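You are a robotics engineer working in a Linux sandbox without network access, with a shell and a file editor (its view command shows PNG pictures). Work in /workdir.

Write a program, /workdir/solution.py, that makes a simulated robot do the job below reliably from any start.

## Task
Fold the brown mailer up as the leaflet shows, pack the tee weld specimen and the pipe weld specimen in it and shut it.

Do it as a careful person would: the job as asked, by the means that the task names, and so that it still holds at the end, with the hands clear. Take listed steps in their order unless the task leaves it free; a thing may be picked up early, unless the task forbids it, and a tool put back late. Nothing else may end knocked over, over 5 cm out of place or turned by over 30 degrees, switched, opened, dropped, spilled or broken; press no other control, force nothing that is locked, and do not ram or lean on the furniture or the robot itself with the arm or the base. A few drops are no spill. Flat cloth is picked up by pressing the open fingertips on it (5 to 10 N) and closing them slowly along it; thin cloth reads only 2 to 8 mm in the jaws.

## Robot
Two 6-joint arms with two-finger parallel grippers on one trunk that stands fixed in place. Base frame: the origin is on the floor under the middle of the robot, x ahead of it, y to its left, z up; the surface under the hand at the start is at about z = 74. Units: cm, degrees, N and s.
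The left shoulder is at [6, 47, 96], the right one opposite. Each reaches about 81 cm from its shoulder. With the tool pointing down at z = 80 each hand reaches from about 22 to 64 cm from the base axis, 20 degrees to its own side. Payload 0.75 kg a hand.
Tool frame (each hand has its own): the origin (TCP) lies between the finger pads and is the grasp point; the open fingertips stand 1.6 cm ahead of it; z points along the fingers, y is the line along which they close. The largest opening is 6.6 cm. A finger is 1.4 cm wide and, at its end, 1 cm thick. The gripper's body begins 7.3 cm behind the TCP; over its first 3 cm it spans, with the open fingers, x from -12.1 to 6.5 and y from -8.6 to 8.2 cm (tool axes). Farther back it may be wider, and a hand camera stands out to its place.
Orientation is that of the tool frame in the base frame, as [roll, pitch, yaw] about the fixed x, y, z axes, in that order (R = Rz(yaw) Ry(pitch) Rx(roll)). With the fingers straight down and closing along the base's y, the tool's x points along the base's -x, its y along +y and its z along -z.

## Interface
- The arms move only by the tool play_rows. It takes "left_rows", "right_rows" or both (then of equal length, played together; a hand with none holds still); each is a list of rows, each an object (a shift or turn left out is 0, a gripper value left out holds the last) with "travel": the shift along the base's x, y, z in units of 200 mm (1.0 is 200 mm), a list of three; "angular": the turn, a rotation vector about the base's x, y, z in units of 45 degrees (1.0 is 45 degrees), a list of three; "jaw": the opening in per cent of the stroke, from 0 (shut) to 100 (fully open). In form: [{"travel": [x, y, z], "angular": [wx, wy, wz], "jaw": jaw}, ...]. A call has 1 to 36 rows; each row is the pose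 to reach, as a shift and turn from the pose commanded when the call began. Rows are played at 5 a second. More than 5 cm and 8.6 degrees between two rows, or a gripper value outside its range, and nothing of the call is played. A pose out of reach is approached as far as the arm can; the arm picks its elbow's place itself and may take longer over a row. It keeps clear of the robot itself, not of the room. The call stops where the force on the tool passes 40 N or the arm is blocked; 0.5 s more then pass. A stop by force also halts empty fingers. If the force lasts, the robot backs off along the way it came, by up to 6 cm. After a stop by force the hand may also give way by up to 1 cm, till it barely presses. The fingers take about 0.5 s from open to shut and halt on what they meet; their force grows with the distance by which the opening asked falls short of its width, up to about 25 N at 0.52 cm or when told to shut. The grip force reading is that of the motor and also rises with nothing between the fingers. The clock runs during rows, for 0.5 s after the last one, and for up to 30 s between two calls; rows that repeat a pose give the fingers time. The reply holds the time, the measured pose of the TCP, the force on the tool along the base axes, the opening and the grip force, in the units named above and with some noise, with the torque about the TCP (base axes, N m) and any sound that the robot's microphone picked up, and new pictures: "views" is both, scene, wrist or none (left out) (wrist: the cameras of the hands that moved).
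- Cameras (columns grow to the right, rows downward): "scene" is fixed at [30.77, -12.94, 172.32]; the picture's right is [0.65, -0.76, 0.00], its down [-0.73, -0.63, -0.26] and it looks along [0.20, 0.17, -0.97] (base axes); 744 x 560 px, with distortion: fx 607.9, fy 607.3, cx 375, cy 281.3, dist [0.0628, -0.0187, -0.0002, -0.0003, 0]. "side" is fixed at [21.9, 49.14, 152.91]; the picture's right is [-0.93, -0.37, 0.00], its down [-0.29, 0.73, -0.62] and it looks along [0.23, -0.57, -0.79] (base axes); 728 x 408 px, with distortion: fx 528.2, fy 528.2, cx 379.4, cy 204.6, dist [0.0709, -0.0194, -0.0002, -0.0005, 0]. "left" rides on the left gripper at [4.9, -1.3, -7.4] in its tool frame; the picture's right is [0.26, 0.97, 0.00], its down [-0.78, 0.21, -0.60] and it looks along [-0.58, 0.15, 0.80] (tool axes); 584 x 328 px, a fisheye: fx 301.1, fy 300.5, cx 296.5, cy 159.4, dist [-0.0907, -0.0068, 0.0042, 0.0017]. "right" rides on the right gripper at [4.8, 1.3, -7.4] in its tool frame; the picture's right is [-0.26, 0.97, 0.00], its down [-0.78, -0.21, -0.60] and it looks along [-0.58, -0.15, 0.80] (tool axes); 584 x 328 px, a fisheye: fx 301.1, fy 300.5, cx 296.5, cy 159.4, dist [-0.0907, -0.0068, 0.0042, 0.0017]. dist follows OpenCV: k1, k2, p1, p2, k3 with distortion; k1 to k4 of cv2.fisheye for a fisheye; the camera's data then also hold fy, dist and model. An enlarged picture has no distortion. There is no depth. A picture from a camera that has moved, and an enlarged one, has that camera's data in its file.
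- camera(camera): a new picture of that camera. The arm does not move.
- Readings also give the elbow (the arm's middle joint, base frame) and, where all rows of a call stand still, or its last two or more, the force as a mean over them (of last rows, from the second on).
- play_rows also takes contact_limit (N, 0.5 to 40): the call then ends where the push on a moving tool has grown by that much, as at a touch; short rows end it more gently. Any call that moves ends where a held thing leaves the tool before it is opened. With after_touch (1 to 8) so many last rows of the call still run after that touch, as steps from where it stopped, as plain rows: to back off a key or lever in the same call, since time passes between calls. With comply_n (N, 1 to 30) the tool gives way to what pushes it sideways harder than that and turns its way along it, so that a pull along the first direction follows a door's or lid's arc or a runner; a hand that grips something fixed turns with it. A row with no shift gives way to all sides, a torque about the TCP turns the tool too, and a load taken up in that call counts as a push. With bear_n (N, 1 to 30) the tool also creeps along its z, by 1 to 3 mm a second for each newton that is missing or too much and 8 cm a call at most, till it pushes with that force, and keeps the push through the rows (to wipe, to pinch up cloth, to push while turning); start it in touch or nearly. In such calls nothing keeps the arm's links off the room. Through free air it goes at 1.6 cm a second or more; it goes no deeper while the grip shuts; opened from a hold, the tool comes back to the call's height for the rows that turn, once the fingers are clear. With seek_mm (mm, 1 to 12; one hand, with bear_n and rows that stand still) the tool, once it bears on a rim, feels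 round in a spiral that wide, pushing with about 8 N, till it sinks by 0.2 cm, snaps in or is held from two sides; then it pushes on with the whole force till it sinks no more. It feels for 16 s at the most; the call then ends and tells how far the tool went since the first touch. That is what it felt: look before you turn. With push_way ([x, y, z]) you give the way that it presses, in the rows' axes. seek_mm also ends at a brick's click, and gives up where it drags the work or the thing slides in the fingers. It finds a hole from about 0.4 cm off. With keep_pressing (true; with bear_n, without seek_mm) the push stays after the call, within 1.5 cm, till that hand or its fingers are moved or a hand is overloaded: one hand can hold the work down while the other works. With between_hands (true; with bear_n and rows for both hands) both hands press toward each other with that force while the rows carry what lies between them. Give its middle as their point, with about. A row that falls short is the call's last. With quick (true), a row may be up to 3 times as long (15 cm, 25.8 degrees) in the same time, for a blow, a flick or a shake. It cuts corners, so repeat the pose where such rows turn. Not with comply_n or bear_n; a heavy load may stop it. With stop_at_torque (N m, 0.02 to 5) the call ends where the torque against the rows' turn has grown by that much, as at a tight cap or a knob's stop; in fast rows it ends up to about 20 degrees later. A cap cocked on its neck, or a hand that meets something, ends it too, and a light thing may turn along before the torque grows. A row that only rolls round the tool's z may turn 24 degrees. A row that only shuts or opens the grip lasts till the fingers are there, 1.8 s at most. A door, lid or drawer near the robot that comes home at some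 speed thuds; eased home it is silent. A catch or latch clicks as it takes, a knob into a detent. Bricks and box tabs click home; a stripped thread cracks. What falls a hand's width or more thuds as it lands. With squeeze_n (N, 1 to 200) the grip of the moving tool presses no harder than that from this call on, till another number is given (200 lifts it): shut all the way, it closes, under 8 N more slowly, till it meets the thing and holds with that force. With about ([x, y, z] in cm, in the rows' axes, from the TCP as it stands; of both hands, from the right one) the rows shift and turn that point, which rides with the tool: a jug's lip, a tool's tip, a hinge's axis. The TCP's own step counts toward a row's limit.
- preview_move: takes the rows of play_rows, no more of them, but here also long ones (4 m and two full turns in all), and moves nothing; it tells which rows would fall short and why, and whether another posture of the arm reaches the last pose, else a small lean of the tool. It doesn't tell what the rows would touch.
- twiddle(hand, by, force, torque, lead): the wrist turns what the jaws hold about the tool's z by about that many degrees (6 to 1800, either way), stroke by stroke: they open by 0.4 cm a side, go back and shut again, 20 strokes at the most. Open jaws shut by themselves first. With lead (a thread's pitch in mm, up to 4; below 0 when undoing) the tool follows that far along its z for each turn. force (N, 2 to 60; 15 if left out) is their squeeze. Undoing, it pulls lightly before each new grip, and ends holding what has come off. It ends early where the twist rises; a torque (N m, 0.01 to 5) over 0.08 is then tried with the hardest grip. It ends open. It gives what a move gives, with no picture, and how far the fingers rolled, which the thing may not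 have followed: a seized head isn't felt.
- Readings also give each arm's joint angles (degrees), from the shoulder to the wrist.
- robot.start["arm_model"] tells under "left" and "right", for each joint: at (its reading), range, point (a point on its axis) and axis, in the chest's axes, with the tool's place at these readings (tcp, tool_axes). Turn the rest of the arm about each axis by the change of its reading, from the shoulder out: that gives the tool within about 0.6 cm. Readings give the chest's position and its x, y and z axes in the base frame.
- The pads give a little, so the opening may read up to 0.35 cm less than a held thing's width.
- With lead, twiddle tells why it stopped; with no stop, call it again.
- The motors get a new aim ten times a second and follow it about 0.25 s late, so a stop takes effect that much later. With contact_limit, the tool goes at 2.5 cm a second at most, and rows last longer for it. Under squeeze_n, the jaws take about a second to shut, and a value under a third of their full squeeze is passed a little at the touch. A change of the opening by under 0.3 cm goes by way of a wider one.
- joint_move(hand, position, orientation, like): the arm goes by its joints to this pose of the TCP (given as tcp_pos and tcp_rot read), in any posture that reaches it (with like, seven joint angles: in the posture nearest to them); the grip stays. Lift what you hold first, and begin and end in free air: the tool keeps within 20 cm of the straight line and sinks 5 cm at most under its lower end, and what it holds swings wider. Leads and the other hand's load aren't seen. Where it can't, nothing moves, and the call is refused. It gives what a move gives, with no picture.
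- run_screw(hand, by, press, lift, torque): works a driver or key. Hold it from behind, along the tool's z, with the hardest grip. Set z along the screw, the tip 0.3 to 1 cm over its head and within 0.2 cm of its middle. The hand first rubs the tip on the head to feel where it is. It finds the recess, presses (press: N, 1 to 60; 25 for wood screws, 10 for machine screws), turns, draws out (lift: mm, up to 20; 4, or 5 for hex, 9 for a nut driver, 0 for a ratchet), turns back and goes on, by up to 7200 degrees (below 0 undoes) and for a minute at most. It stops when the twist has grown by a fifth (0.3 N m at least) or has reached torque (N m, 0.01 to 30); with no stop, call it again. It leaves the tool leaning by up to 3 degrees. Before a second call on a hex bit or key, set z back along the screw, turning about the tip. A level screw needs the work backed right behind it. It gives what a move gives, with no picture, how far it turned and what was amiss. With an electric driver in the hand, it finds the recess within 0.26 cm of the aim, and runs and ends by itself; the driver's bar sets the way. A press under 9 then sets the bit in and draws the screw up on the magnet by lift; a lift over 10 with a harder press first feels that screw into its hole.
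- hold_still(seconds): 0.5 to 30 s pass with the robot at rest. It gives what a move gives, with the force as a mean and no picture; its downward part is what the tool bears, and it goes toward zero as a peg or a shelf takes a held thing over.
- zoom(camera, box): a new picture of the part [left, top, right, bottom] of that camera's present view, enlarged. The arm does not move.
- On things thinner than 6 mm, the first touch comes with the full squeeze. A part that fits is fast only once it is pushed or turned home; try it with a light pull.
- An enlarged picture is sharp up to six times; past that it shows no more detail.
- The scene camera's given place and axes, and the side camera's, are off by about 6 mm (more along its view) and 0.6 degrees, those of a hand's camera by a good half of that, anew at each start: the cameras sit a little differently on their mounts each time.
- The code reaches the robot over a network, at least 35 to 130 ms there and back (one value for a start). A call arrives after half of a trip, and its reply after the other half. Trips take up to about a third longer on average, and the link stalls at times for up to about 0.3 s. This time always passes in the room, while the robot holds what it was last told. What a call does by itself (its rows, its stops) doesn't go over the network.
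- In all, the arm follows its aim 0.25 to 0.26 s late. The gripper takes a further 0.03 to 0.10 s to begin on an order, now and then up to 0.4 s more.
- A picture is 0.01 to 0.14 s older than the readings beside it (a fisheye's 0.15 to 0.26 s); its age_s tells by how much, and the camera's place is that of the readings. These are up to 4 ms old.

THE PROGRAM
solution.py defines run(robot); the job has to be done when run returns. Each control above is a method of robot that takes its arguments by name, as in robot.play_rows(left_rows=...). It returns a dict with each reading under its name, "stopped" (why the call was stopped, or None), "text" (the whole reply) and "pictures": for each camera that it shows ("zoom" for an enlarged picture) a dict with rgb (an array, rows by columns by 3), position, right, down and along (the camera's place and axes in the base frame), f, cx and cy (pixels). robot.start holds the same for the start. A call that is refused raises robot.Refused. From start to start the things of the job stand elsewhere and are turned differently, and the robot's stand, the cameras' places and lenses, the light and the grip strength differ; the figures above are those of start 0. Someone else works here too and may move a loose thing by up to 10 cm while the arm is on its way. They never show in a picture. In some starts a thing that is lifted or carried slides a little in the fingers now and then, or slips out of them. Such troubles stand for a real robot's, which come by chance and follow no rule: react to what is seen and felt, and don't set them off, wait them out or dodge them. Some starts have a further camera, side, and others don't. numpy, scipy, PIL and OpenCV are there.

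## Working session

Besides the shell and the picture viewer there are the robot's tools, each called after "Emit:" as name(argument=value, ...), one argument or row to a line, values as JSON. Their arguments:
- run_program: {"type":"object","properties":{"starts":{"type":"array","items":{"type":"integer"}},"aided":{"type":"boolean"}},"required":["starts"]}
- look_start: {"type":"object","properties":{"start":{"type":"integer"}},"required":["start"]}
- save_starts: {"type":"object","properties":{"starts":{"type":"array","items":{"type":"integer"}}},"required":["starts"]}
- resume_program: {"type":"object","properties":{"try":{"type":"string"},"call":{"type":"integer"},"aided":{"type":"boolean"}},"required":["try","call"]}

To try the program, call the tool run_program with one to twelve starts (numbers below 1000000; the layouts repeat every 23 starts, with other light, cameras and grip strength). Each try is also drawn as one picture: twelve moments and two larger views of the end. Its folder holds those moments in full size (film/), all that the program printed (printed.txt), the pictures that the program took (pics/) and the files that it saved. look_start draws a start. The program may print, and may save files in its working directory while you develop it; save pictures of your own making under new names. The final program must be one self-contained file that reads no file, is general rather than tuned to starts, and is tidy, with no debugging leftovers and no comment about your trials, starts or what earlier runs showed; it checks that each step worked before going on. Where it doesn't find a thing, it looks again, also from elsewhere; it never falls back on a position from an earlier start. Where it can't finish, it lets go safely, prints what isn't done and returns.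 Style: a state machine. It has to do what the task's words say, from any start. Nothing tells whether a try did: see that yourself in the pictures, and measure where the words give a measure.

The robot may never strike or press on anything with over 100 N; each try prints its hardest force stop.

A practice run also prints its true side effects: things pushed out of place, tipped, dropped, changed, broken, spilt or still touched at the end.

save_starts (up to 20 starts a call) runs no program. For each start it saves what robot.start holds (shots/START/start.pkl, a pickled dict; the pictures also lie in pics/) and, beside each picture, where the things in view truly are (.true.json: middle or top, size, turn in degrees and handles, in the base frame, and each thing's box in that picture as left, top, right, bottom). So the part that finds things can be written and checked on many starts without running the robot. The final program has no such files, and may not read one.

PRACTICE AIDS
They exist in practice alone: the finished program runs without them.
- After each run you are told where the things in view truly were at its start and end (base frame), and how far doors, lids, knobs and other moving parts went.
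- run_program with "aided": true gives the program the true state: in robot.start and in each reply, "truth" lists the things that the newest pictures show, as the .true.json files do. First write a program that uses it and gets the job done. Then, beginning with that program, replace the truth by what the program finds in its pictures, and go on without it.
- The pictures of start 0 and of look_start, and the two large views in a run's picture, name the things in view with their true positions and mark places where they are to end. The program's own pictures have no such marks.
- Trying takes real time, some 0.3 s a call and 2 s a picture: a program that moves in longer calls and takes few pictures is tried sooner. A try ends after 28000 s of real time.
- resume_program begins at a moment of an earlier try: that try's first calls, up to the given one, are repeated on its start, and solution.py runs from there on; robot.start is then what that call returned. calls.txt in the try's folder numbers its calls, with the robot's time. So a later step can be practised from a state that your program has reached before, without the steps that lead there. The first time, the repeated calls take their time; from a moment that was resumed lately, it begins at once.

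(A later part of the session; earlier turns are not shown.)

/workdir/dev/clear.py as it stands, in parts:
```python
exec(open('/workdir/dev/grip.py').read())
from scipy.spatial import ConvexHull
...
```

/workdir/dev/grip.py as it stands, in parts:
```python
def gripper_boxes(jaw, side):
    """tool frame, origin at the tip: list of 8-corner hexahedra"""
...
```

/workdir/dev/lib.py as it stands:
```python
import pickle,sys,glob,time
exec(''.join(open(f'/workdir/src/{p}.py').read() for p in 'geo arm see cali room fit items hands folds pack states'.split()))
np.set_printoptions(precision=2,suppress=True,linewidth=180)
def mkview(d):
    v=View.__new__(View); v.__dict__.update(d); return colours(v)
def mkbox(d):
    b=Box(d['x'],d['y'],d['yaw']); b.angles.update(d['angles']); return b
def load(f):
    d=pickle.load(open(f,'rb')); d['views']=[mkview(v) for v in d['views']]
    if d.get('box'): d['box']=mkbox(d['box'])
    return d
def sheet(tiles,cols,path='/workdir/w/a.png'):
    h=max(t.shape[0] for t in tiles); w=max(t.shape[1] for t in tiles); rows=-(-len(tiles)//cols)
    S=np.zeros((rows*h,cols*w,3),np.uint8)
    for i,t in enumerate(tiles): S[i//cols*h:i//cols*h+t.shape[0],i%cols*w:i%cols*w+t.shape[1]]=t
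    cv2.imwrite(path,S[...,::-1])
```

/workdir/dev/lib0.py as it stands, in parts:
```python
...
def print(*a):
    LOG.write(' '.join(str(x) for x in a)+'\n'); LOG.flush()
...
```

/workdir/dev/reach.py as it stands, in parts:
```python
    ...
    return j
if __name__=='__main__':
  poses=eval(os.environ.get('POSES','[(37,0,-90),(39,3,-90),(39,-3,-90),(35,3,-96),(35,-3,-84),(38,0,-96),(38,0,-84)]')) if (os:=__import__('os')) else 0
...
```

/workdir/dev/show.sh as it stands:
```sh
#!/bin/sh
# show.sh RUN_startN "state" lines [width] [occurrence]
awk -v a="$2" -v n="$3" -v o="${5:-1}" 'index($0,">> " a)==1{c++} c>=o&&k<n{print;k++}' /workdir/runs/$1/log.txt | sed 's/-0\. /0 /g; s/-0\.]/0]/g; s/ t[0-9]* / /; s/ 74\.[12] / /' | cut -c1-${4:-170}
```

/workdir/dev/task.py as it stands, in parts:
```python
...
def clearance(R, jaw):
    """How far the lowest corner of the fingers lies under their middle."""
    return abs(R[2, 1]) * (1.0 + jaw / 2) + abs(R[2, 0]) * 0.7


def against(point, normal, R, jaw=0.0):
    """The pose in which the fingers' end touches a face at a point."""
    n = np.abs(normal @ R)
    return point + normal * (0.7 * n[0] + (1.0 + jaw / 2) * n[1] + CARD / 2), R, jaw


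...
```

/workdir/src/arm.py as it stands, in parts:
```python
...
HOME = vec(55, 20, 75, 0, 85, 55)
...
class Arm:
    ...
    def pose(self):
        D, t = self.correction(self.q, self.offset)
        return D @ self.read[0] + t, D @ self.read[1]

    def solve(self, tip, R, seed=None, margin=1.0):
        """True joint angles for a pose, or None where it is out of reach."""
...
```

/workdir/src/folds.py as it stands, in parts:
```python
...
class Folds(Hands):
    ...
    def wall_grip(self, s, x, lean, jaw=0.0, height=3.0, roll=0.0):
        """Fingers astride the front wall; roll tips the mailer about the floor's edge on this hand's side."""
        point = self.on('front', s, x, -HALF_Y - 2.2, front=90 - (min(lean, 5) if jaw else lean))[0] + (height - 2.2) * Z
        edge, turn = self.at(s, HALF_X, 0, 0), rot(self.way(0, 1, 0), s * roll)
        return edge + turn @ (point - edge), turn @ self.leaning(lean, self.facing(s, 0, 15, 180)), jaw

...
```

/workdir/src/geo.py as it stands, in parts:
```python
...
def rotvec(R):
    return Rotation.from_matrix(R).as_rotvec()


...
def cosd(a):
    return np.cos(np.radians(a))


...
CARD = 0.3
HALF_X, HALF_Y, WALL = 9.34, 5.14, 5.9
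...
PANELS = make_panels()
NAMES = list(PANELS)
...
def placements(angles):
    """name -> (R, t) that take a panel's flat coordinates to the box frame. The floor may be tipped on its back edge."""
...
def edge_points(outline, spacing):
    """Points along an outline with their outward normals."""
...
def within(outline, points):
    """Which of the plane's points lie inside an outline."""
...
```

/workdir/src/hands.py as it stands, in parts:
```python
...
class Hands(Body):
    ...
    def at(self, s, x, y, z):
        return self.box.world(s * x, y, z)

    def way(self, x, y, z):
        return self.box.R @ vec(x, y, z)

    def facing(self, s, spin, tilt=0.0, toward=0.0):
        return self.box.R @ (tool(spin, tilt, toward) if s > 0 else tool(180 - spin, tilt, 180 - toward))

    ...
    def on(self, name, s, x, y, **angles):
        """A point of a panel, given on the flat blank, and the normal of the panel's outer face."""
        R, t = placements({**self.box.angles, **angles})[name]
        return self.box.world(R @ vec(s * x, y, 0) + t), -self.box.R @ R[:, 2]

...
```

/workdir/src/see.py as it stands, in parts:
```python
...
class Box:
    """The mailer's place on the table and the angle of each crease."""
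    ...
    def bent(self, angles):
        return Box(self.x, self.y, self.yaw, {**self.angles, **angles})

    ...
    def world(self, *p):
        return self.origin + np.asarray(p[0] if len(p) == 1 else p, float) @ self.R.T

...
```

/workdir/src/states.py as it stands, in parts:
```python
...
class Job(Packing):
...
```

```bash
cd /workdir; grep -n -A8 "^def tool" src/*.py; cat > dev/s2.py <<'EOF'
"""helpers for offline clearance search on the src/ parts"""
exec(open('/workdir/dev/reach.py').read().split("if __name__")[0])
exec(open('/workdir/dev/grip.py').read())
from scipy.spatial import ConvexHull
from functools import lru_cache
@lru_cache(None)
def hulls(jaw,side):
    o={}
    for n,B in gripper_boxes(jaw,side).items():
        H=ConvexHull(B); pts=np.concatenate([B]+[B[i]+(B[j]-B[i])*np.linspace(0,1,4)[1:-1,None] for i in range(len(B)) for j in range(i)])
        o[n]=(np.unique(H.equations.round(4),axis=0),pts,B)
    return o
PP={}
for n in NAMES:
    g=np.stack(np.meshgrid(np.arange(-22,22,1.),np.arange(-12,27,1.),[0]),-1).reshape(-1,3); PP[n]=np.r_[g[within(PANELS[n][3],g)],edge_points(PANELS[n][3],.6)[0]]
def cloud(box,angles,touch=()):
    pl=placements({**box.angles,**angles}); W={n:box.world(PP[n]@pl[n][0].T+pl[n][1]) for n in NAMES}
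    W={n:p for n,p in W.items() if p[:,2].max()>74.5}; lab=np.concatenate([[n]*len(p) for n,p in W.items()])
    return np.concatenate(list(W.values())),lab,np.isin(lab,touch)
def clear(s,pose,C,O=None):
    tip,R,jaw=pose; P,lab,touch=C; L=((P-tip)@R); best=(9,'')
    if O is not None: LO=(O-tip)@R
    for part,(E,pts,B) in hulls(round(jaw,1),-s).items():
        w=tip+B@R.T; d=(L@E[:,:3].T+E[:,3]).max(1); t=part[:3]
        d=d+np.where(touch,{'tip':3,'roo':1.0}.get(t,0),{'tip':.4}.get(t,0)); i=d.argmin()
        best=min(best,(d[i],t+'/'+lab[i]),(np.maximum(w[:,0]-16,w[:,2]-83).min()-2,t+'/trunk'))
        if t!='tip': best=min(best,(w[:,2].min()-74+(t=='roo'),t+'/table'))
        if O is not None: best=min(best,((LO@E[:,:3].T+E[:,3]).max(1).min()-1.5,t+'/other'))
    return best
def others(s,pose):
    return None if pose is None else np.concatenate([pose[0]+p@pose[1].T for _,p,_ in hulls(round(pose[2],1),s).values()])
def job(pose=(37,0,-90),angles={}):
    j=Job(Rb); j.box=Box(*pose).bent(angles); return j
def margin(arm,tip,R):
    low,high=arm.low,arm.high; arm.low,arm.high=low-15,high+15
    q=arm.solve(tip,R,HOME); arm.low,arm.high=low,high
    if q is None: return -20,None
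    m=np.minimum(q-low,high-q); m[2]=min(m[2],q[2]-20); m[4]=min(m[4],q[4]-12); m=m-(2,1.5,1.5,5,5,5)
    return m.min(),q
EOF
cat dev/grip.py; cat dev/clear.py; python3 -c "
exec(open('/workdir/dev/s2.py').read())
j=job(); print(j.left.low,j.left.high,j.right.low,j.right.high)"
```

```text
src/cali.py:6:def tool(spin, tilt=0.0, toward=0.0):
src/cali.py-7-    """Tool axes: the gripper's overhang points to the azimuth spin, the fingers lean by tilt toward an azimuth."""
src/cali.py-8-    return rot(vec(sind(toward), -cosd(toward), 0), tilt) @ rot(Z, spin) @ DOWN
src/cali.py-9-
src/cali.py-10-
src/cali.py-11-class Shot:
src/cali.py-12-    """A hand camera's picture together with the arm's readings."""
src/cali.py-13-
src/cali.py-14-    def __init__(self, arm, picture):
def gripper_boxes(jaw, side):
    """tool frame, origin at the tip: list of 8-corner hexahedra"""
    def hexa(z0, x0, y0, z1, x1=None, y1=None):
        x1 = x1 or x0; y1 = y1 or y0
        return np.array([(x, y, z) for z, xs, ys in ((z0, x0, y0), (z1, x1, y1)) for x in xs for y in ys], float)
    out = {}
    for s in (1, -1):
        out['tip%+d' % s] = hexa(0, (-.7, .7), (s * jaw / 2, s * (jaw / 2 + 1.0)), -3.2, (-.9, .9), (s * jaw / 2, s * (jaw / 2 + 1.2)))
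        out['root%+d' % s] = hexa(-3.2, (-.9, .9), (s * jaw / 2, s * (jaw / 2 + 1.2)), -8.9, (-2.8, 2.8), (s * jaw / 2, s * (jaw / 2 + 3.2)))
    out['rail'] = np.array([(x, y, z) for z in (-8.9, -11.5) for x, y in ((2.3, 8.6), (3.6, 2.5), (3.6, -2.5), (2.3, -8.6), (-2.3, 8.6), (-3.6, 2.5), (-3.6, -2.5), (-2.3, -8.6))])
    out['fish'] = hexa(-8.9, (3, 6.5), (-1.3 * side - 1.3, -1.3 * side + 1.3), -11.5)
    out['bulky'] = hexa(-8.9, (-12.1, -6), (-2.4, 2.4), -15)
    out['motor'] = hexa(-11.5, (-3.3, 3.3), (-3.3, 3.3), -22)
    return out
exec(open('/workdir/dev/grip.py').read())
from scipy.spatial import ConvexHull
from functools import lru_cache
@lru_cache(None)
def hulls(jaw,side):
    o={}
    for n,B in gripper_boxes(jaw,side).items():
        H=ConvexHull(B); pts=np.concatenate([B]+[B[i]+(B[j]-B[i])*np.linspace(0,1,6)[1:-1,None] for i in range(len(B)) for j in range(i)])
        o[n]=(np.unique(H.equations.round(4),axis=0),pts,B)
    return o
PP={}
for n in NAMES:
    g=np.stack(np.meshgrid(np.arange(-22,22,.7),np.arange(-12,27,.7),[0]),-1).reshape(-1,3); PP[n]=np.r_[g[within(PANELS[n][3],g)],edge_points(PANELS[n][3],.4)[0]]
best={}; calls={}
for r in m.trace: calls.setdefault(r['call'],[]).append(r)
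for c,rows in calls.items():
    if rows[0]['tag'] in('calibrating',) or c not in m.boxes: continue
    b0=m.boxes[c]; b1=m.boxes.get(min([k for k in m.boxes if k>c],default=c))
    for i,r in enumerate(rows):
        f=(i+1)/len(rows); b=Box(b0.x+f*(b1.x-b0.x),b0.y+f*(b1.y-b0.y),b0.yaw+f*(b1.yaw-b0.yaw),{k:b0.angles[k]+f*(b1.angles[k]-b0.angles[k]) for k in b0.angles}); pl=placements(b.angles)
        W={n:b.world(PP[n]@pl[n][0].T+pl[n][1]) for n in NAMES}; W={n:p for n,p in W.items() if p[:,2].max()>74.5}
        def rep(h,part,what,d,lim):
            k=(r['tag'],h[0],part.rstrip('+-1'),what)
            if d<lim and (k not in best or d<best[k][0]): best[k]=(d,c,f)
        for h in HANDS:
            rep(h,'q5','',r[h][3][4],22); rep(h,'q2lim','',70-r[h][3][1],5); tip,R,jaw=r[h][:3]; sd=1 if h=='left' else -1; Hs=hulls(round(jaw,1),sd)
            for part,(E,pts,B) in Hs.items():
                w=tip+B@R.T
                if part[:3]!='tip': rep(h,part,'table',w[:,2].min()-74,1.0)
                rep(h,part,'trunk',np.maximum(w[:,0]-16,w[:,2]-83).min(),2)
                for n,P in W.items(): rep(h,part,n,(((P-tip)@R)@E[:,:3].T+E[:,3]).max(1).min(),0.0 if part[:3]=='tip' else 0.6)
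                if h=='left' and np.linalg.norm(tip-r['right'][0])<32:
                    t2,R2,j2=r['right'][:3]
                    for p2,(E2,pts2,_) in hulls(round(j2,1),-1).items(): rep(h,part,'r.'+p2.rstrip('+-1'),(((t2+pts2@R2.T-tip)@R)@E[:,:3].T+E[:,3]).max(1).min(),2.0)
last=None
for k,(d,c,f) in sorted(best.items(),key=lambda t:t[1][1:]):
    if k[0]!=last: print('\n'+k[0][-16:],end=': '); last=k[0]
    print('%s.%s/%s %.1f#%d(%.1f)'%(*k[1:],d,c,f),end='; ')
print()
[-175. -104.    2. -175. -105. -175.] [175.  70. 178. 175. 126. 175.] [-175. -104.    2. -175. -105. -175.] [175.  70. 178. 175. 126. 175.]
```

```bash
cd /workdir; cat > w/t1.py <<'EOF'
exec(open('/workdir/dev/s2.py').read())
for pose in [(37,0,-90),(35,3,-96),(40,3,-102),(42,2,-75)]:
  j=job(pose,A5); print(pose)
  for x in (-2.6,5.5):
    o=''
    for a in [(25,4,14),(17,4,7.5),(9,4,4.5),(4,2),(4,)]:
        m,q=margin(j.right,*j.wall_grip(1,x,*a)[:2]); o+=' %s'%(None if q is None else q[[1,3,4,5]].round())
    print('  ',x,o)
EOF
python3 w/t1.py
```

```text
(37, 0, -90)
   -2.6  [ 29. -24.  44. 170.] [ 36. -14.  39. 163.] [ 40.  -1.  41. 153.] [ 43.   6.  43. 147.] [ 43.   6.  43. 147.]
   5.5  [ 17. -26.  36. 170.] [ 25. -15.  29. 160.] [ 29.   1.  31. 146.] [ 32.   9.  33. 138.] [ 32.   9.  33. 138.]
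(35, 3, -96)
   -2.6  [ 36. -26.  53. 178.] [ 41. -17.  46. 174.] [ 45.  -6.  46. 165.] [ 47.   2.  46. 160.] [ 47.   2.  46. 160.]
   5.5  [  22.  -30.   43. -177.] [ 28. -20.  35. 176.] [ 32.  -6.  34. 163.] [ 35.   4.  35. 155.] [ 35.   4.  35. 155.]
(40, 3, -102)
   -2.6  [ 42. -25.  58. 177.] [ 47. -16.  52. 174.] [ 51.  -6.  51. 167.] [ 53.   1.  52. 162.] [ 53.   1.  52. 162.]
   5.5  [  27.  -29.   47. -178.] [ 33. -19.  39. 177.] [ 36.  -6.  38. 165.] [ 39.   2.  38. 158.] [ 39.   2.  38. 158.]
(42, 2, -75)
   -2.6  [ 31. -11.  40. 139.] [ 39.  -1.  40. 132.] [ 45.   7.  47. 127.] [ 49.  11.  52. 124.] [ 49.  11.  52. 124.]
   5.5  [ 22.  -6.  32. 130.] [ 31.   4.  33. 121.] [ 37.  12.  40. 116.] [ 41.  15.  45. 113.] [ 41.  15.  45. 113.]
```

```bash
cd /workdir; grep -n -E "^>>|^LOOK|^!!|^==" runs/057_start31/log.txt | cut -c1-170 | head -70
```

```text
1:>> calibrating #0 t0
3:>> finding the specimens #69 t103
9:>> making room #75 t110
23:!! not reached: making room
24:>> making room #90 t138
38:>> squaring the blank #105 t174
46:LOOK #120 q[0.69] (35.7 -4.5 -111)  | err
47:!! not reached: squaring the blank
48:>> squaring the blank #120 t199
55:LOOK #134 q[0.65] (36.2 -5.3 -97)  | err
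56:!! not reached: squaring the blank
57:>> squaring the blank #134 t222
64:LOOK #146 q[0.65] (35.7 -5.6 -93)  | err
65:>> raising a wing #146 t242
83:LOOK #175 q[0.62] (36.2 -5.6 -93) wingR=45 | err
84:>> lifting the lid #175 t287
96:LOOK #199 q[0.53] (35.9 -5.5 -93) back=40 wingR=4 | err
97:>> raising the front wall #199 t340
103:!! refused play_rows row 1 steps farther than a row can; nothing moved
105:!! trouble: row 1 steps farther than a row can; nothing moved @ ['raise_front', 'call', '_answer']
109:LOOK #213 q[0.56] (36.4 -5.3 -92) front=18 back=38 | err [-1.05  0.02  0.3 ]
110:!! not reached: raising the front wall
111:>> raising the front wall #213 t374
117:!! refused play_rows row 1 steps farther than a row can; nothing moved
119:!! trouble: row 1 steps farther than a row can; nothing moved @ ['raise_front', 'call', '_answer']
123:LOOK #227 q[0.5] (36.0 -5.2 -91) front=20 back=37 | err [-1.1  -0.07  0.34]
124:!! not reached: raising the front wall
125:>> raising the front wall #227 t408
138:LOOK #246 q[0.52] (37.1 -5.8 -91) front=61 back=38 | err
139:>> folding the front wall #246 t456
148:LOOK #261 q[0.47, 0.48] (38.0 -5.7 -89) front=97 | err front+13
149:>> folding the back wall #261 t504
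161:LOOK #279 q[0.55] (38.0 -5.8 -89) back=84 | err back-8
162:>> folding the right ears #279 t570
176:LOOK #302 q[0.62] (38.1 -5.8 -89) fearR=90 bearR=88 | err
177:>> folding the left ears #302 t639
191:LOOK #323 q[0.68] (38.4 -5.8 -89) fearL=91 bearL=83 | err
192:>> raising the left side #323 t706
205:LOOK #340 q[0.69] (38.6 -5.8 -90) outerL=40 | err
206:>> locking the right side #340 t752
232:LOOK #372 q[0.63] (38.7 -5.9 -89) outerR=90 innerR=91 | err
233:>> locking the left side #372 t828
244:!! #386 stopped in row 3 (left hand): the held thing left the tool; the commanded pose is now the  []
254:LOOK #399 q[0.61] (39.4 -6.2 -89) outerL=89 innerL=90 | err
255:>> packing the tee specimen #399 t893
260:!! trouble: the tee specimen is not where it was @ ['pack', 'pick', 'hover', 'close_look', 'close_look']
264:LOOK #412 q[0.58] (39.3 -6.2 -89)  | err
269:!! not reached: packing the tee specimen
270:>> packing the tee specimen #417 t935
288:LOOK #447 q[0.6] (39.3 -6.2 -89)  | err
289:>> packing the pipe specimen #447 t985
306:!! missed inside pipe
308:LOOK #476 q[0.6] (39.2 -6.2 -89)  | err
309:>> folding the right wing #476 t1032
312:!! trouble: the left hand cannot reach [44.4 -3.1 88.1] @ ['fold_wing', 'plan']
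316:LOOK #489 q[0.66] (40.2 -5.8 -93) wingR=4 | err
317:!! not reached: folding the right wing
318:>> folding the right wing #489 t1056
321:!! trouble: the left hand cannot reach [45.9 -3.1 88. ] @ ['fold_wing', 'plan']
324:LOOK #501 q[0.69] (41.2 -5.4 -98) wingR=4 | err lid+5
325:!! not reached: folding the right wing
326:>> sliding #501 t1080
333:LOOK #515 q[0.65] (37.1 -6.0 -90)  | err
334:>> folding the right wing #515 t1110
346:LOOK #534 q[0.67] (40.0 -0.5 -113) wingR=5 | err
347:!! not reached: folding the right wing
348:>> sliding #534 t1157
355:LOOK #548 q[0.65] (37.2 -5.9 -90)  | err
356:== GAVE UP it did not work in 3 tries folding the right wing
```

```bash
cd /workdir; dev/show.sh 057_start31 "folding the right wing" 8 200 1; dev/show.sh 057_start31 "folding the right wing" 14 200 3; dev/show.sh 057_start31 "raising the front wall" 12 200 1
```

```text
>> folding the right wing #476 t1032
  fold_wing.travel #477 l[-3.1 2. 16.3] e[-0.1 -0.1 -0.2] g6.6 |
  fold_wing #478 l[-2.9 4.9 17.1] e[0.1 -0.1 0] g6.5 F24 | box(39.5 -5.8 74.4 -89 2) tee(39.0 -8.8 75.3 -90 2) pipe(39.5 -2.4 75.3 -7 2) back=83 lid=-4
!! trouble: the left hand cannot reach [44.4 -3.1 88.1] @ ['fold_wing', 'plan']
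  withdraw #483 l[-4.4 4.9 20.7] e[-0.4 0.3 -0.2] g6.6 | box(40.2 -5.4 -92 0) tee(39.5 -8.4 75.1 -93 0) pipe(40.3 -2.1 75.1 -10 0) lid=-2
  withdraw #484 r[24.2 -5.7 28.4] e[0.3 0.2 0.2] g6.6 |
  look.travel #485 r[21. -4.4 19.1] e[0.2 0.3 0.1] g6.6 l[-23.3 -4.1 19.1] e[0 0.2 0.1] g6.6 |
LOOK #489 q[0.66] (40.2 -5.8 -93) wingR=4 | err
>> folding the right wing #515 t1110
  fold_wing.travel #516 l[-3. 2.4 16.4] e[0. 0. -0.1] g6.5 |
  fold_wing #517 l[-3. 5.3 16.9] e[0 0 -0.2] g6.5 F22 | box(37.3 -5.6 74.5 -90 4) tee(36.9 -8.6 75.5 -91 4) pipe(37.1 -2.2 75.5 -7 4) lid=-4
  fold_wing #521 l[-3. 5.5 13.6] e[0 -0.1 0.1] g0.9 F23 | box(37.7 -5.4 -92 0) tee(37.1 -8.5 75.1 -92 0) pipe(37.4 -2.0 75.1 -8 0) lid=-1
  fold_wing #522 l[-3.1 5.6 13.6] e[-0.1 0. 0.1] g0.0 |
  fold_wing.travel #523 r[18. 8.4 11.9] e[0.4 0.3 -0.2] g0.0 |
  fold_wing #524 r[12.9 8.2 12.] e[0.3 0.1 -0.1] g0.0 |
  fold_wing.sweep #525 r[5.7 4.4 12.1] e[0.5 0.3 0.2] g0.0 | box(38.4 0.8 -115 0) tee(36.6 -1.7 75.1 -116 0) pipe(39.3 4.3 75.1 -29 0) wingR=6
  fold_wing.sweep #527 r[10.1 2.5 11.9] e[0.4 0.2 0.1] g0.0 | box(38.4 0.8 -117 0) tee(36.5 -1.6 75.1 -118 0)
  fold_wing #528 r[20.3 0.4 14.4] e[0.3 0.4 0.4] g0.0 |
  fold_wing #529 l[-2.8 2.4 16.6] e[0.2 0. 0.1] g5.0 F20 | box(40.0 -0.1 -113 0) tee(38.5 -2.8 75.1 -114 0) pipe(40.9 3.3 75.1 -26 0)
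  look.travel #530 r[21.4 -4.3 19.1] e[0.4 0.1 0.1] g6.6 l[-22.9 -4.5 19.2] e[0.1 0.1 0.2] g6.4 |
LOOK #534 q[0.67] (40.0 -0.5 -113) wingR=5 | err
!! not reached: folding the right wing
>> raising the front wall #199 t340
  raise_front #200 l[-4. 11.6 8.1] e[0 0.2 -0.2] g0.0 |
  raise_front #201 l[-3.9 14.9 1.] e[0.1 -0.2 0] g0.0 F23 | box(37.3 -5.2 77.5 -93 40) back=39
  raise_front #202 r[4.6 -7.4 12.1] e[0. 0. 0.3] g6.6 |
  raise_front #205 r[4.6 -6. 6.8] e[0 -0.1 -0.2] g2.8 | box(36.9 -5.2 77.2 -93 35) back=37 lid=0
  raise_front #206 r[4.4 -4.1 9.] e[-0.2 -0.1 0.1] g0.3 | box(36.8 -4.9 77.4 -93 38) front=34
!! refused play_rows row 1 steps farther than a row can; nothing moved
  raise_front #206 l[-3.9 15.1 1.1] e[0.1 0 0.] g0.0 |
!! trouble: row 1 steps farther than a row can; nothing moved @ ['raise_front', 'call', '_answer']
  withdraw #207 l[-6.1 13. 10.3] e[0.1 0. -0.2] g1.9 F24 |
  withdraw #208 r[5.8 -6.5 18.3] e[0.1 -0.1 -0.1] g2.3 | box(37.6 -5.0 77.6 -92 41) back=41 front=15
  look.travel #209 r[21.4 -3.1 19.1] e[-0.3 0.2 0.1] g6.6 l[-22.1 -5.7 19.1] e[0.1 0.1 0.1] g6.6 |
```

```bash
cd /workdir; grep -n -A32 "def lid_grip" dev/task4.py dev/task3.py | cut -c1-220 | head -60; grep -n -A14 "def raise_front" dev/task*.py | cut -c1-200 | head -5
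```

```text
dev/task4.py:42:    def lid_grip(self, s, jaw=0.0, up=0.0, x=3.0, lean=3.0, spin=0):
dev/task4.py-43-        """Fingers astride the lid, from its free end; the lid leans forward by lean."""
dev/task4.py-44-        point = self.on('lid', s, x, 18.6 + up, lid=90 + lean - self.box.angles['back'])[0]
dev/task4.py-45-        return point, self.leaning(lean + up, self.facing(s, spin, 8 + 2 * up, 180)), jaw
dev/task4.py-46-
dev/task4.py-47-    def hold_lid(self, s, **how):
dev/task4.py-48-        arm = self.hand(s)
dev/task4.py-49-        self.travel({arm: self.lid_grip(s, OPEN, 3.5, 19, **how)})
dev/task4.py-50-        self.go(arm, self.lid_grip(s, OPEN, 3.5, **how), speed=12)
dev/task4.py-51-        self.settle(arm)
dev/task4.py-52-        self.go(arm, self.lid_grip(s, OPEN, 0.5, **how), speed=8)
dev/task4.py-53-        self.box.angles['lid'] = 93 - self.box.angles['back']
dev/task4.py-54-        self.go(arm, self.lid_grip(s, 0.8, **how), speed=6)
dev/task4.py-55-        self.go(arm, self.lid_grip(s, **how), speed=2, hold=3)
dev/task4.py-56-        self.note('lid held')
dev/task4.py-57-
dev/task4.py-58-    def leave_lid(self, s, **how):
dev/task4.py-59-        self.go(self.hand(s), self.lid_grip(s, 5, **how), self.lid_grip(s, 5, 3.5, **how), self.lid_grip(s, 5, 3.5, 19, **how), speed=12)
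dev/task4.py-60-
dev/task4.py-61-    def tip_lid(self, s, most=55, rest=30):
dev/task4.py-62-        """Starts the lid's crease with the lid in hand."""
dev/task4.py-63-        arm = self.hand(s)
dev/task4.py-64-        self.hold_lid(s, spin=180)
dev/task4.py-65-        self.box.angles['back'] = 91
dev/task4.py-66-        for a, b in ((3, 12), (12, 20), (20, 30), (30, most)):
dev/task4.py-67-            self.go(arm, *[self.lid_grip(s, lean=c, spin=180) for c in span(a, b, 5)], speed=7)
dev/task4.py-68-            self.box.angles['lid'] = b
dev/task4.py-69-            self.note('lid', b)
dev/task4.py-70-        self.wait(5)
dev/task4.py-71-        self.box.angles['back'] = 89
dev/task4.py-72-        self.go(arm, *[self.lid_grip(s, lean=c, spin=180) for c in span(most, rest, 5)], speed=10)
dev/task4.py-73-        self.box.angles['lid'] = rest + 1
dev/task4.py-74-        self.leave_lid(s, lean=rest, spin=180)
dev/task2.py:55:    def raise_front(self, most=110):
dev/task2.py-56-        slope = self.tip_up()
dev/task2.py-57-        lead = max(72 - slope, 0)
dev/task2.py-58-        self.go(self.right, self.front_grip(slope, slope, lead, 3, 12), self.front_grip(slope, slope, lead, 3, 5))
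dev/task2.py-59-        self.settle(self.right)
```

```bash
cd /workdir; grep -l "lid held" runs/*/log.txt; f=$(grep -l "lid held" runs/*/log.txt | head -1); grep -n -B3 -A6 "lid held" $f | cut -c1-200 | head -40; sed -n 76,105p dev/task4.py | cut -c1-200
```

```text
runs/041_start14/log.txt
runs/042_start14/log.txt
runs/043_start14/log.txt
runs/044_start14/log.txt
runs/045_start14/log.txt
34-== done pack_-1_job.item_'pipe' call 320 t 657.7
35-LOOK #325 (38.2, 0.6, 74.1, -92.0, 0) front=85 back=85 fearR=89 bearR=86 wingR=3 outerR=52 topR=53 innerR=41 fearL=87 bearL=85 outerL=43 topL=44 innerL=59
36-== done look call 325 t 659.9
37:lid held t677 #334 l[-2.65  5.53 14.64] e[0.35 0.31 1.06] F[13 13  0] g0.2 r[22.12 -4.3  19.47] e[0.12 0.2  0.47] F[0 1 0] g6.6 | (39.1, 0.5, 74.2, -92.0, 0) front=85 back=90 lid=3 wingR=3 innerR=4
38-== done hold_lid_-1 call 334 t 677.0
39-wingR 45 t682 #337 r[12.5   4.63 12.35] e[0.85 1.34 0.47] F[-1 11 -4] g0.0 | (38.3, 0.6, 74.2, -93.0, 1) back=84 lid=9 fearR=89 bearR=86 wingR=24 outerR=52 topR=55 innerR=41 bearL=85 innerL=59
40-wingR 90 t684 #338 r[ 9.38  2.61 12.21] e[0.36 0.7  0.41] F[-4  8 -6] g0.0 | (38.7, 0.9, 74.2, -93.0, 1) back=85 lid=8 fearR=89 bearR=86 wingR=80 outerR=57 topR=66 innerR=48 bearL=85 innerL=59
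41-wingR 125 t686 #339 r[ 7.48  2.81 12.16] e[0.47 0.45 0.33] F[ 9 -7  3] g0.0 | (38.9, 0.9, 74.2, -92.0, 0) back=87 lid=7 fearR=89 bearR=86 wingR=111 outerR=59 topR=66 innerR=48 bearL=85 innerL=59
42-wingR 162 t687 #340 r[ 6.24  3.89 12.1 ] e[0.6  0.7  0.23] F[10 -6  5] g0.0 | (39.7, 1.2, 74.2, -91.0, 0) back=89 lid=4 fearR=89 bearR=87 wingR=134 outerR=59 topR=66 innerR=48 bearL=85 innerL=59
43-held t694 #341 | (39.8, 1.3, 74.3, -91.0, 1) back=89 lid=4 fearR=89 bearR=87 wingR=137 outerR=59 topR=66 innerR=48 bearL=85 innerL=59
--
47-== done leave_lid_-1 call 344 t 701.1
48-LOOK #349 (39.4, 0.8, 74.1, -91.0, 0) front=85 back=90 lid=3 fearR=89 bearR=86 wingR=80 outerR=54 topR=67 innerR=49 fearL=87 bearL=85 outerL=43 topL=44 innerL=59
49-== done look call 349 t 707.6
50:lid held t725 #358 l[-21.63  -4.95  19.73] e[0.23 0.36 0.73] F[4 7 1] g6.5 r[ 3.03  5.   13.74] e[0.03 0.22 0.14] F[0 0 4] g0.2 | (39.6, 0.9, 74.2, -91.0, 0) front=85 back=90 lid=4 fearR=89 bearR=8
51-== done hold_lid_1 call 358 t 724.6
52-wingL 45 t730 #361 l[-12.56   4.48  12.71] e[-0.91  1.62  0.81] F[-1 14 -6] g0.0 | (39.1, 0.8, 74.1, -89.0, 0) back=88 lid=6 bearR=86 wingR=79 innerR=49 fearL=87 bearL=85 wingL=14 outerL=43 topL=44
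53-wingL 90 t732 #362 l[-9.03  2.25 12.61] e[-0.01  0.78  0.79] F[ 1  9 -5] g0.0 | (39.0, 0.4, 74.2, -90.0, 0) back=82 lid=10 bearR=86 wingR=78 innerR=48 fearL=87 bearL=85 wingL=81 outerL=50 topL=50 i
54-wingL 125 t734 #363 l[-7.02  2.48 12.56] e[-0.01  0.55  0.71] F[-8 -8  4] g0.0 | (39.0, 0.5, 74.2, -90.0, 0) back=82 lid=10 bearR=86 wingR=78 innerR=48 fearL=87 bearL=85 wingL=116 outerL=54 topL=49
55-wingL 162 t735 #364 l[-5.86  3.49 12.51] e[-0.22  0.72  0.61] F[-8 -8  2] g0.0 | (39.1, 0.5, 74.2, -91.0, 0) back=82 lid=10 bearR=86 wingR=78 innerR=48 fearL=87 bearL=85 wingL=154 outerL=52 topL=45
56-held t742 #365 | (39.1, 0.5, 74.2, -91.0, 0) back=82 lid=10 bearR=86 wingR=78 innerR=48 fearL=87 bearL=85 wingL=153 outerL=52 topL=45 innerL=60

    def fold_wing(self, s, most=176, dwell=6):
        name, arm = 'wingR' if s > 0 else 'wingL', self.hand(s)

        def pose(wing, off=0.0):
            R = self.facing(s, 150, 62, np.interp(wing, (0, 90), (188, 162)))
            point, normal = self.on(name, s, WING_X + np.interp(wing, (0, 90, 120), (4.3, 3.4, 3.1)), 17.0, **{name: wing})
            return against(point + off * normal, normal, R)
        now = self.box.angles[name]
        start = pose(now, 1.4)
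        self.travel({arm: (start[0] + self.box.R @ vec(5 * s, 0, 0), start[1], 0)})
        self.go(arm, start)
        for a, b in ((now, 45), (45, 90), (90, 125), (125, most)):
            self.sweep(arm, name, pose, a, b)
        self.wait(dwell)
        self.note('held')
        self.sweep(arm, name, pose, most, 80, 10)
        self.box.angles[name] = 92
        self.go(arm, (self.at(s, 20, 0, 14),))
        self.note('let go')

    def tuck_grip(self, lid, tuck, jaw=0.0, up=0.0):
        """Fingers astride the tuck flap, from its free end."""
        point = self.on('tuck', 1, 0.0, 22.7, lid=lid, tuck=tuck)[0]
        R = self.leaning(self.box.angles['back'] - 90 + lid + tuck, self.facing(1, 180, 23, 180))
        return point - up * R[:, 2], R, jaw

    def fold_tuck(self, most=88, dwell=6):
        arm, lid = self.right, self.box.angles['lid']
        self.travel({self.left: self.park_pose(self.left), arm: self.tuck_grip(lid, 0, 5, 6)})
```

```bash
cd /workdir; ls runs/045_start14 | head -20; grep -l -i "hold_lid\|fold_wing" runs/*/log.txt; grep -n "hold_lid\|lid held" runs/045_start14/log.txt | cut -c1-220; grep -n -i "lid" runs/045_start14/calls.txt | head -3; sed -n 1,3p runs/045_start14/calls.txt | cut -c1-200
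```

```text
calls.txt
film.png
log.txt
look390.pkl
look408.pkl
printed.txt
solution.py
state_leave_lid_1.pkl
state_look.pkl
state_tip_lid_1.pkl
runs/041_start14/log.txt
runs/042_start14/log.txt
runs/043_start14/log.txt
runs/044_start14/log.txt
runs/057_start31/log.txt
4:lid held t809 #396 l[-21.94  -5.11  19.45] e[0.17 0.28 0.45] F[ 2  3 -4] g6.6 r[ 3.    5.15 13.72] e[-0.    0.1   0.13] F[0 0 3] g0.2 | (38.4, 0.6, 74.2, -91.0, 0) front=89 back=88 lid=4 fearR=89 bearR=89 wingR=92 oute
1 1.9 s joint_move
2 3.6 s joint_move
3 3.7 s camera
```

```bash
cd /workdir; grep -n -A14 "def lid_grip" runs/044_start14/solution.py | cut -c1-200; grep -n -A12 "def travel" runs/044_start14/solution.py | cut -c1-200;  grep -n -A22 "def route" runs/044_start14/solution.py | cut -c1-200; grep -n "lid held" -B2 -A2 runs/044_start14/log.txt | cut -c1-250
```

```text
1259:    def lid_grip(self, s, jaw=0.0, up=0.0, x=3.0):
1260-        """Fingers astride the upright lid, from above."""
1261-        return self.on('lid', s, x, 18.6 + up)[0], self.leaning(3 + up, self.facing(s, 0, 8 + 2 * up, 180)), jaw
1262-
1263-    def hold_lid(self, s):
1264-        arm = self.hand(s)
1265-        self.travel({arm: self.lid_grip(s, OPEN, 3.5, 19)})
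1266-        self.go(arm, self.lid_grip(s, OPEN, 3.5), speed=12)
1267-        self.settle(arm)
1268-        self.go(arm, self.lid_grip(s, OPEN, 0.5), speed=8)
1269-        self.box.angles['lid'] = 93 - self.box.angles['back']
1270-        self.go(arm, self.lid_grip(s, 0.8), speed=6)
1271-        self.go(arm, self.lid_grip(s), speed=2, hold=3)
1272-        self.note('lid held')
1273-
840:    def travel(self, goals, **options):
841-        """goals: arm -> pose."""
842-        self.follow({arm: self.route(arm, goal) for arm, goal in goals.items()}, **options)
843-
844-    # ------------------------------------------------------------ finding and calibrating
845-
846-    def survey(self):
847-        for arm in self.arms.values():
848-            self.jump(arm, *self.park_pose(arm)[:2])
849-        self.box, share = find_blank(colours(View(self.picture('scene'))))
850-        if share < 0.4:
851-            raise Trouble('the flat mailer was not found')
852-
818:    def route(self, arm, goal):
819-        """Stops through free air to a pose: straight if there is room, else by a detour on the hand's own side."""
820-        s, points, (tip, R), found = -arm.side, self.obstacles(arm), arm.aim, []
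821-        goal = tuple(old if new is None else new for new, old in zip((*goal, None, None), (tip, R, arm.jaw)))
822-        need = min(1.5, room_around(tip, R, arm.jaw, points) - 0.3, room_around(*goal, points) - 0.3)
823-        detours = [[]]
824-        for aside in (self.at(s, 24, -4, 14), self.at(s, 31, -2, 16), self.at(s, 36, 6, 18)):
825-            back, over = (tip - 8 * R[:, 2],), (goal[0] - 8 * goal[1][:, 2], goal[1])
826-            detours += [[(aside,)], [(aside, goal[1])], [(aside,), (aside, goal[1])], [back, (aside, goal[1]), over],
827-                        [back, (aside,), (aside, goal[1]), over]]
828-        for detour in detours:
829-            try:
830-                stops = self.plan({arm: detour + [goal]})[arm]
831-            except Trouble:
832-                continue
833-            found.append((min(room_around(*stop[:3], points) for stop in stops), stops))
834-            if found[-1][0] >= need:
835-                break
836-        if not found:
837-            raise Trouble('the %s hand cannot reach %s' % (arm.name, np.round(goal[0], 1)))
838-        return max(found, key=lambda way: way[0])[1]
839-
840-    def travel(self, goals, **options):
52-LOOK #345 (37.3, 0.6, 74.1, -91.0, 0) front=89 back=86 fearR=89 bearR=89 wingR=3 outerR=90 topR=83 innerR=96 fearL=89 bearL=89 outerL=90 topL=85 innerL=94
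53-== done look call 345 t 704.9
54:lid held t718 #351 l[-3.13  5.33 13.68] e[-0.13  0.14  0.1 ] F[8 8 0] g0.2 r[22.24 -4.44 19.45] e[0.14 0.06 0.45] F[-1  1  0] g6.6 | (37.5, 0.6, 74.2, -91.0, 0) front=89 back=87 lid=6 wingR=3 topR=83 fearL=89 bearL=89 outerL=90 topL=85 innerL=94
55-== done hold_lid_-1 call 351 t 717.8
56-wingR 45 t723 #354 r[12.17  3.94 12.18] e[0.53 0.66 0.31] F[-3 11 -7] g0.0 | (37.4, 0.5, 74.2, -91.0, 1) back=87 lid=6 fearR=89 bearR=89 wingR=33 outerR=90 topR=83 innerR=96 bearL=89 topL=85
--
65-LOOK #366 (37.8, 0.8, 74.1, -90.0, 0) front=89 back=87 lid=5 fearR=89 bearR=89 wingR=93 outerR=90 topR=83 innerR=96 fearL=89 bearL=89 outerL=90 topL=85 innerL=94
66-== done look call 366 t 750.0
67:lid held t767 #375 l[-21.82  -4.68  19.16] e[ 0.06 -0.06  0.16] F[ 2  4 -1] g6.5 r[ 3.19  5.26 13.73] e[0.19 0.21 0.14] F[ 12 -10   0] g0.2 | (38.0, 0.8, 74.2, -90.0, 0) front=89 back=87 lid=6 fearR=89 bearR=89 wingR=93 outerR=90 topR=83 innerR=96
68-== done hold_lid_1 call 375 t 766.6
69-wingL 45 t772 #378 l[-12.25   3.86  12.04] e[-0.6   0.73  0.15] F[ 0 10 -5] g0.0 | (37.9, 0.9, 74.1, -90.0, 0) back=88 lid=5 bearR=89 wingR=93 topR=83 fearL=89 bearL=89 wingL=32 outerL=90 topL=85 innerL=94
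```

```bash
cd /workdir; cat > w/t1.py <<'EOF'
exec(open('/workdir/dev/s2.py').read())
for pose in [(35.9,-5.5,-93),(35,0,-90),(31,6,-90)]:
  j=dry('raise_front',pose); last={}
  for fn,ln,poses,h,ang in j.rows:
    tip,R,jaw=poses[h]
    if h in last:
        t=np.degrees(np.linalg.norm(rotvec(R@last[h][1].T))); d=np.linalg.norm(tip-last[h][0])
        if t>7.3 or d>3.5: print(pose,fn,ln,h,round(t,1),round(d,1))
    last[h]=(tip,R)
EOF
python3 w/t1.py
```

```text
(no output)
```

```bash
cd /workdir; head -2 runs/057_start31/log.txt | cut -c1-200; cat > w/t1.py <<'EOF'
exec(open('/workdir/dev/s2.py').read())
for pose in [(35.9,-5.5,-93),(35,0,-90),(31,6,-90)]:
  j=dry('raise_front',pose); last={}; print(pose)
  for fn,ln,poses,h,ang in j.rows:
    if h=='left':
        q=margin(j.left,*poses[h][:2])[1]
        if last.get('ln')!=ln or 1: last.setdefault(ln,[]).append(q)
  for ln,qs in last.items(): print(' ',ln,len(qs),qs[0].round(),qs[-1].round())
EOF
python3 w/t1.py
```

```text
>> calibrating #0 t0
cal [array([ 0. , -0.2,  0. ,  1.2, -0.7,  0.4]), array([ 0.3, -0.3,  0.2, -1.4,  0.6,  3.1])] [37.91 -1.17 74.  ] -160.7 (38.0, -0.8, 74.1, -160.0, 0)
(35.9, -5.5, -93)
  1380 25 [ 44.  -1. 118.  16.  42. -29.] [ 50.  52.  53.  -1.  53. 137.]
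  1381 10 [ 50.  53.  51.  -1.  53. 137.] [ 47.  66.  39.   0.  53. 134.]
  1389 29 [ 47.  64.  37.   0.  57. 134.] [ 44.  -3. 120.  16.  41. -36.]
(35, 0, -90)
  1380 25 [ 38.  -8. 126.  19.  43. -37.] [ 47.  40.  76.  -1.  43. 138.]
  1381 10 [ 47.  41.  74.  -1.  42. 137.] [ 44.  52.  67.   1.  39. 134.]
  1389 29 [ 44.  49.  67.   1.  42. 134.] [ 38. -10. 128.  20.  42. -45.]
(31, 6, -90)
  1380 25 [ 30. -15. 133.  22.  45. -46.] [ 46.  28.  97.  -0.  33. 136.]
  1381 10 [ 45.  30.  96.   0.  32. 135.] [ 42.  41.  91.   2.  27. 130.]
  1389 28 [ 42.  37.  91.   2.  30. 131.] [ 29. -17. 135.  23.  45. -54.]
```

```bash
cd /workdir; dev/show.sh 057_start52 "folding the front wall" 24 200 1; dev/show.sh 057_start38 "folding the back wall" 12 200 1;  dev/show.sh 057_start35 "folding the front wall" 9 200 1
```

```text
>> folding the front wall #209 t343
  hold_flap #210 l[-17.8 0.1 12.] e[0 0.1 0.] g6.6 |
  press #211 l[-17.7 0.2 1.5] e[0.1 0.2 0.2] g6.6 |
  press #216 l[-17.9 0 0.4] e[0.1 0 0.5] g6.6 |
  set_front #217 r[3.1 -10.4 4.5] e[-0.1 0.2 0.1] g0.0 |
  set_front.sweep #218 r[2.7 -1.8 3.2] e[-0.5 -0.5 0.7] g0.0 F21 | box(37.7 0.6 -89 0) fearR=-3 fearL=-3 front=139
  set_front.sweep #220 r[3. -8.2 4.7] e[-0.2 0.1 0] g0.0 | fearR=-1 fearL=-1 front=85
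  set_front.rise #221 r[3.2 -8.2 14.7] e[0. 0.1 -0.1] g0.0 l[-18.1 0.1 9.7] e[-0.1 0.1 -0.2] g6.6 |
  look.travel #222 r[22. -4.2 19.] e[0 0.1 0] g6.6 l[-22.1 -4.7 19.] e[-0.1 0.1 0.] g6.6 |
LOOK #226 q[0.57] (37.9 0.2 -89) front=83 | err
>> folding the back wall #226 t388
  hold_flap #227 l[-18. 0.1 12.] e[-0.2 0.1 0.] g6.6 |
  press #228 l[-18. 0. 1.4] e[-0.2 0. 0.1] g6.6 |
  press #232 l[-17.8 0.1 0.4] e[0.2 0.1 0.5] g6.6 |
  set_back #233 r[6. 20.4 7.3] e[-0.2 -0.3 -0.3] g0.0 F18 |
  set_back.sweep #234 r[6.5 -3.7 14.1] e[0.3 0.5 0] g0.0 | box(37.3 0.4 74.5 -91 1) lid=6
  set_back #235 r[6.4 3.4 4.5] e[0.2 0.3 0.2] g0.0 | box(37.2 0.4 -91 0) lid=1 back=113
  set_back.sweep #236 r[6.3 1.9 3.3] e[0.1 0.7 0.8] g0.0 | back=136
  set_back.sweep #238 r[6.3 6.4 4.4] e[0.1 0.1 -0.2] g0.0 | back=85
  set_back #239 r[21.1 0.1 9.9] e[0.1 0.1 -0.1] g0.0 |
  set_back.rise #240 l[-18. 0.1 11.9] e[0. 0.1 0.] g6.6 |
  look.travel #241 r[21.8 -4.7 19.] e[-0.1 0.1 0.] g6.6 l[-22.1 -4.1 19.] e[0 0.1 0.] g6.6 |
LOOK #245 q[0.71] (37.2 -0.0 -91) back=81 | err
>> folding the right ears #245 t444
>> folding the back wall #198 t345
  hold_flap #199 l[-17.8 0.1 12.] e[0 0.1 0.] g6.6 |
  press #200 l[-17.8 0.2 1.5] e[0 0.2 0.2] g6.6 |
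  press #205 l[-17.9 -0.1 0.3] e[0.1 -0.1 0.4] g6.6 |
  press #206 l[-17.9 0 0.3] e[0.3 0 0.6] g6.6 |
  set_back #207 r[6.4 20.5 7.4] e[0.2 -0.1 -0.4] g0.0 F21 |
  set_back.sweep #208 r[6.5 -3.8 14.1] e[0.3 0.5 0] g0.0 | box(37.5 -0.3 74.6 -91 2) lid=6
  set_back #209 r[6.3 3.4 4.5] e[0.1 0.3 0.2] g0.0 | box(37.3 -0.3 -91 0) back=111 lid=1
  set_back.sweep #210 r[6.3 1.8 3.1] e[0.1 0.5 0.7] g0.0 | back=136
  set_back.sweep #212 r[6.3 6.3 4.5] e[0.1 0. -0.1] g0.0 F18 | back=84
  set_back #213 r[20.9 0 10.1] e[-0.1 0 0.1] g0.0 |
  set_back.rise #214 l[-18.2 -0.1 11.7] e[-0.1 -0.1 -0.1] g6.6 |
>> folding the front wall #185 t305
  hold_flap #186 l[-17.8 0. 12.1] e[0. 0. 0.1] g6.6 |
  press #187 l[-17.7 0.1 1.5] e[0.1 0.1 0.2] g6.6 |
  press #192 l[-17.8 0.3 0.5] e[0.2 0.3 0.6] g6.6 |
  set_front #193 r[3.2 -10.6 4.5] e[0 -0.1 0.1] g0.0 |
  set_front.sweep #194 r[2.7 -1.4 3.2] e[-0.5 -0.1 0.8] g0.0 F19 | box(40.5 1.9 -76 0) front=82
  set_front.sweep #196 r[3.1 -8.3 4.8] e[-0.1 0 0.] g0.0 | front=59
  set_front.rise #197 r[3.2 -8.2 14.7] e[0 0.1 0] g0.0 l[-18.1 0.1 9.9] e[0 0.1 0.] g6.6 |
  look.travel #198 r[22.1 -4.6 19.1] e[0.1 0 0.1] g6.6 l[-22. -4.3 19.2] e[0. 0.2 0.2] g6.6 |
```

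```bash
cd /workdir; cat > w/t1.py <<'EOF'
exec(open('/workdir/dev/s2.py').read())
j=job((37,0,-90),dict(back=46,wingR=4,front=60))
def pusher(x,front,R,off=0):
    point, normal = j.on('front', 1, x, -HALF_Y - np.interp(front, (90, 125), (4.9, 4.4)), front=front)
    if front < 90: point, normal = point - j.way(0, cosd(front), 0), j.way(0, -1, 0)
    return against(point + off * normal, normal, R)
for px,(hx,hy),jaw in [(3.2,(3,3.2),0),(3.2,(4.5,3.2),0),(3.2,(1.5,3.2),0),(3.2,(5,3.0),6.6),(3.2,(3.5,3.0),6.6)]:
    Rp=j.facing(1,105,20,172); fr=[(60,pusher(px,60,Rp,1.3)),(100,pusher(px,100,Rp)),(142,pusher(px,145,Rp))]
    Cs=[cloud(j.box,dict(front=a)) for a,_ in fr]; Os=[others(1,p) for _,p in fr]; res=[]
    for tl in range(10,56,5):
      for tw in range(120,241,15):
        for sp in range(-45,300,15):
            R=j.facing(-1,sp,tl,tw); pose=(j.at(-1,hx,hy,CARD+clearance(R,jaw)),R,jaw); c=(9,'')
            for C,O in zip(Cs,Os):
                c=min(c,clear(-1,pose,C,O))
                if c[0]<0: break
            else: res.append((round(min(c[0],2),1),c[1],sp,tl,tw,pose))
    res.sort(key=lambda r:(-r[0],r[3])); n=0; print(px,hx,hy,jaw)
    for r in res:
        m,q=margin(j.left,*r[5][:2])
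        if m>8:
            print('   ',r[:5],round(m),q.round()); n+=1
            if n>4: break
EOF
time python3 w/t1.py
```

```text
3.2 3 3.2 0
    (np.float64(0.9), 'rai/other', -15, 25, 165) 11 [ 48.  43.  88.  24.  28. 134.]
    (np.float64(0.9), 'rai/front', 0, 25, 165) 12 [ 48.  43.  88.  24.  29. 119.]
    (np.float64(0.8), 'rai/lid', 15, 25, 180) 20 [46. 45. 84. 30. 37. 99.]
    (np.float64(0.7), 'fis/other', 0, 20, 165) 18 [ 49.  44.  83.  15.  35. 128.]
    (np.float64(0.7), 'rai/fearL', 30, 30, 180) 17 [44. 44. 87. 41. 34. 73.]
3.2 4.5 3.2 0
    (np.float64(1.5), 'fis/wingL', 255, 30, 180) 14 [  43.   43.   90.   42.   33. -156.]
    (np.float64(1.3), 'tip/back', 0, 20, 165) 17 [ 48.  43.  87.  17.  34. 125.]
    (np.float64(1.2), 'tip/back', -15, 20, 165) 17 [ 48.  43.  87.  17.  34. 140.]
    (np.float64(1.1), 'mot/other', 0, 15, 165) 24 [ 49.  45.  82.  10.  41. 132.]
    (np.float64(1.1), 'roo/front', -15, 25, 165) 10 [ 47.  41.  91.  26.  27. 130.]
3.2 1.5 3.2 0
    (np.float64(0.5), 'fis/other', 0, 25, 180) 21 [ 47.  47.  80.  28.  38. 116.]
    (np.float64(0.5), 'rai/fearL', 15, 30, 180) 17 [45. 46. 84. 39. 34. 91.]
    (np.float64(0.4), 'fis/other', 0, 25, 165) 13 [ 49.  45.  85.  22.  30. 122.]
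    (np.float64(0.4), 'fis/other', 30, 30, 180) 17 [45. 46. 84. 39. 34. 76.]
    (np.float64(0.2), 'rai/other', -15, 25, 165) 13 [ 49.  45.  84.  22.  30. 137.]
3.2 5 3.0 6.6
    (np.float64(1.8), 'fis/wingL', 270, 45, 180) 16 [ 38.  40. 100.  77.  35. 154.]
    (np.float64(1.8), 'roo/bearL', 270, 50, 180) 21 [ 37.  40. 102.  87.  38. 144.]
    (np.float64(1.6), 'roo/bearL', 270, 55, 180) 25 [ 36.  41. 103.  95.  42. 135.]
    (np.float64(1.3), 'rai/other', 255, 30, 195) 19 [  41.   44.   85.   40.   45. -151.]
    (np.float64(1.3), 'tip/back', 90, 55, 165) 16 [ 40.  38. 111. 121.  33. -73.]
3.2 3.5 3.0 6.6
    (np.float64(1.4), 'rai/other', 270, 45, 180) 13 [ 40.  41.  97.  76.  34. 157.]
    (np.float64(1.4), 'fis/wingL', 270, 50, 180) 20 [ 38.  41.  99.  86.  37. 146.]
    (np.float64(1.2), 'fis/wingL', 270, 55, 180) 24 [ 37.  42. 101.  94.  41. 137.]
    (np.float64(0.9), 'tip/back', 285, 50, 180) 20 [ 38.  41.  99.  86.  37. 131.]
    (np.float64(0.7), 'rai/other', 255, 35, 195) 13 [  40.   45.   84.   47.   45. -157.]
real	0m50.736s
user	0m46.285s
sys	0m0.130s
```

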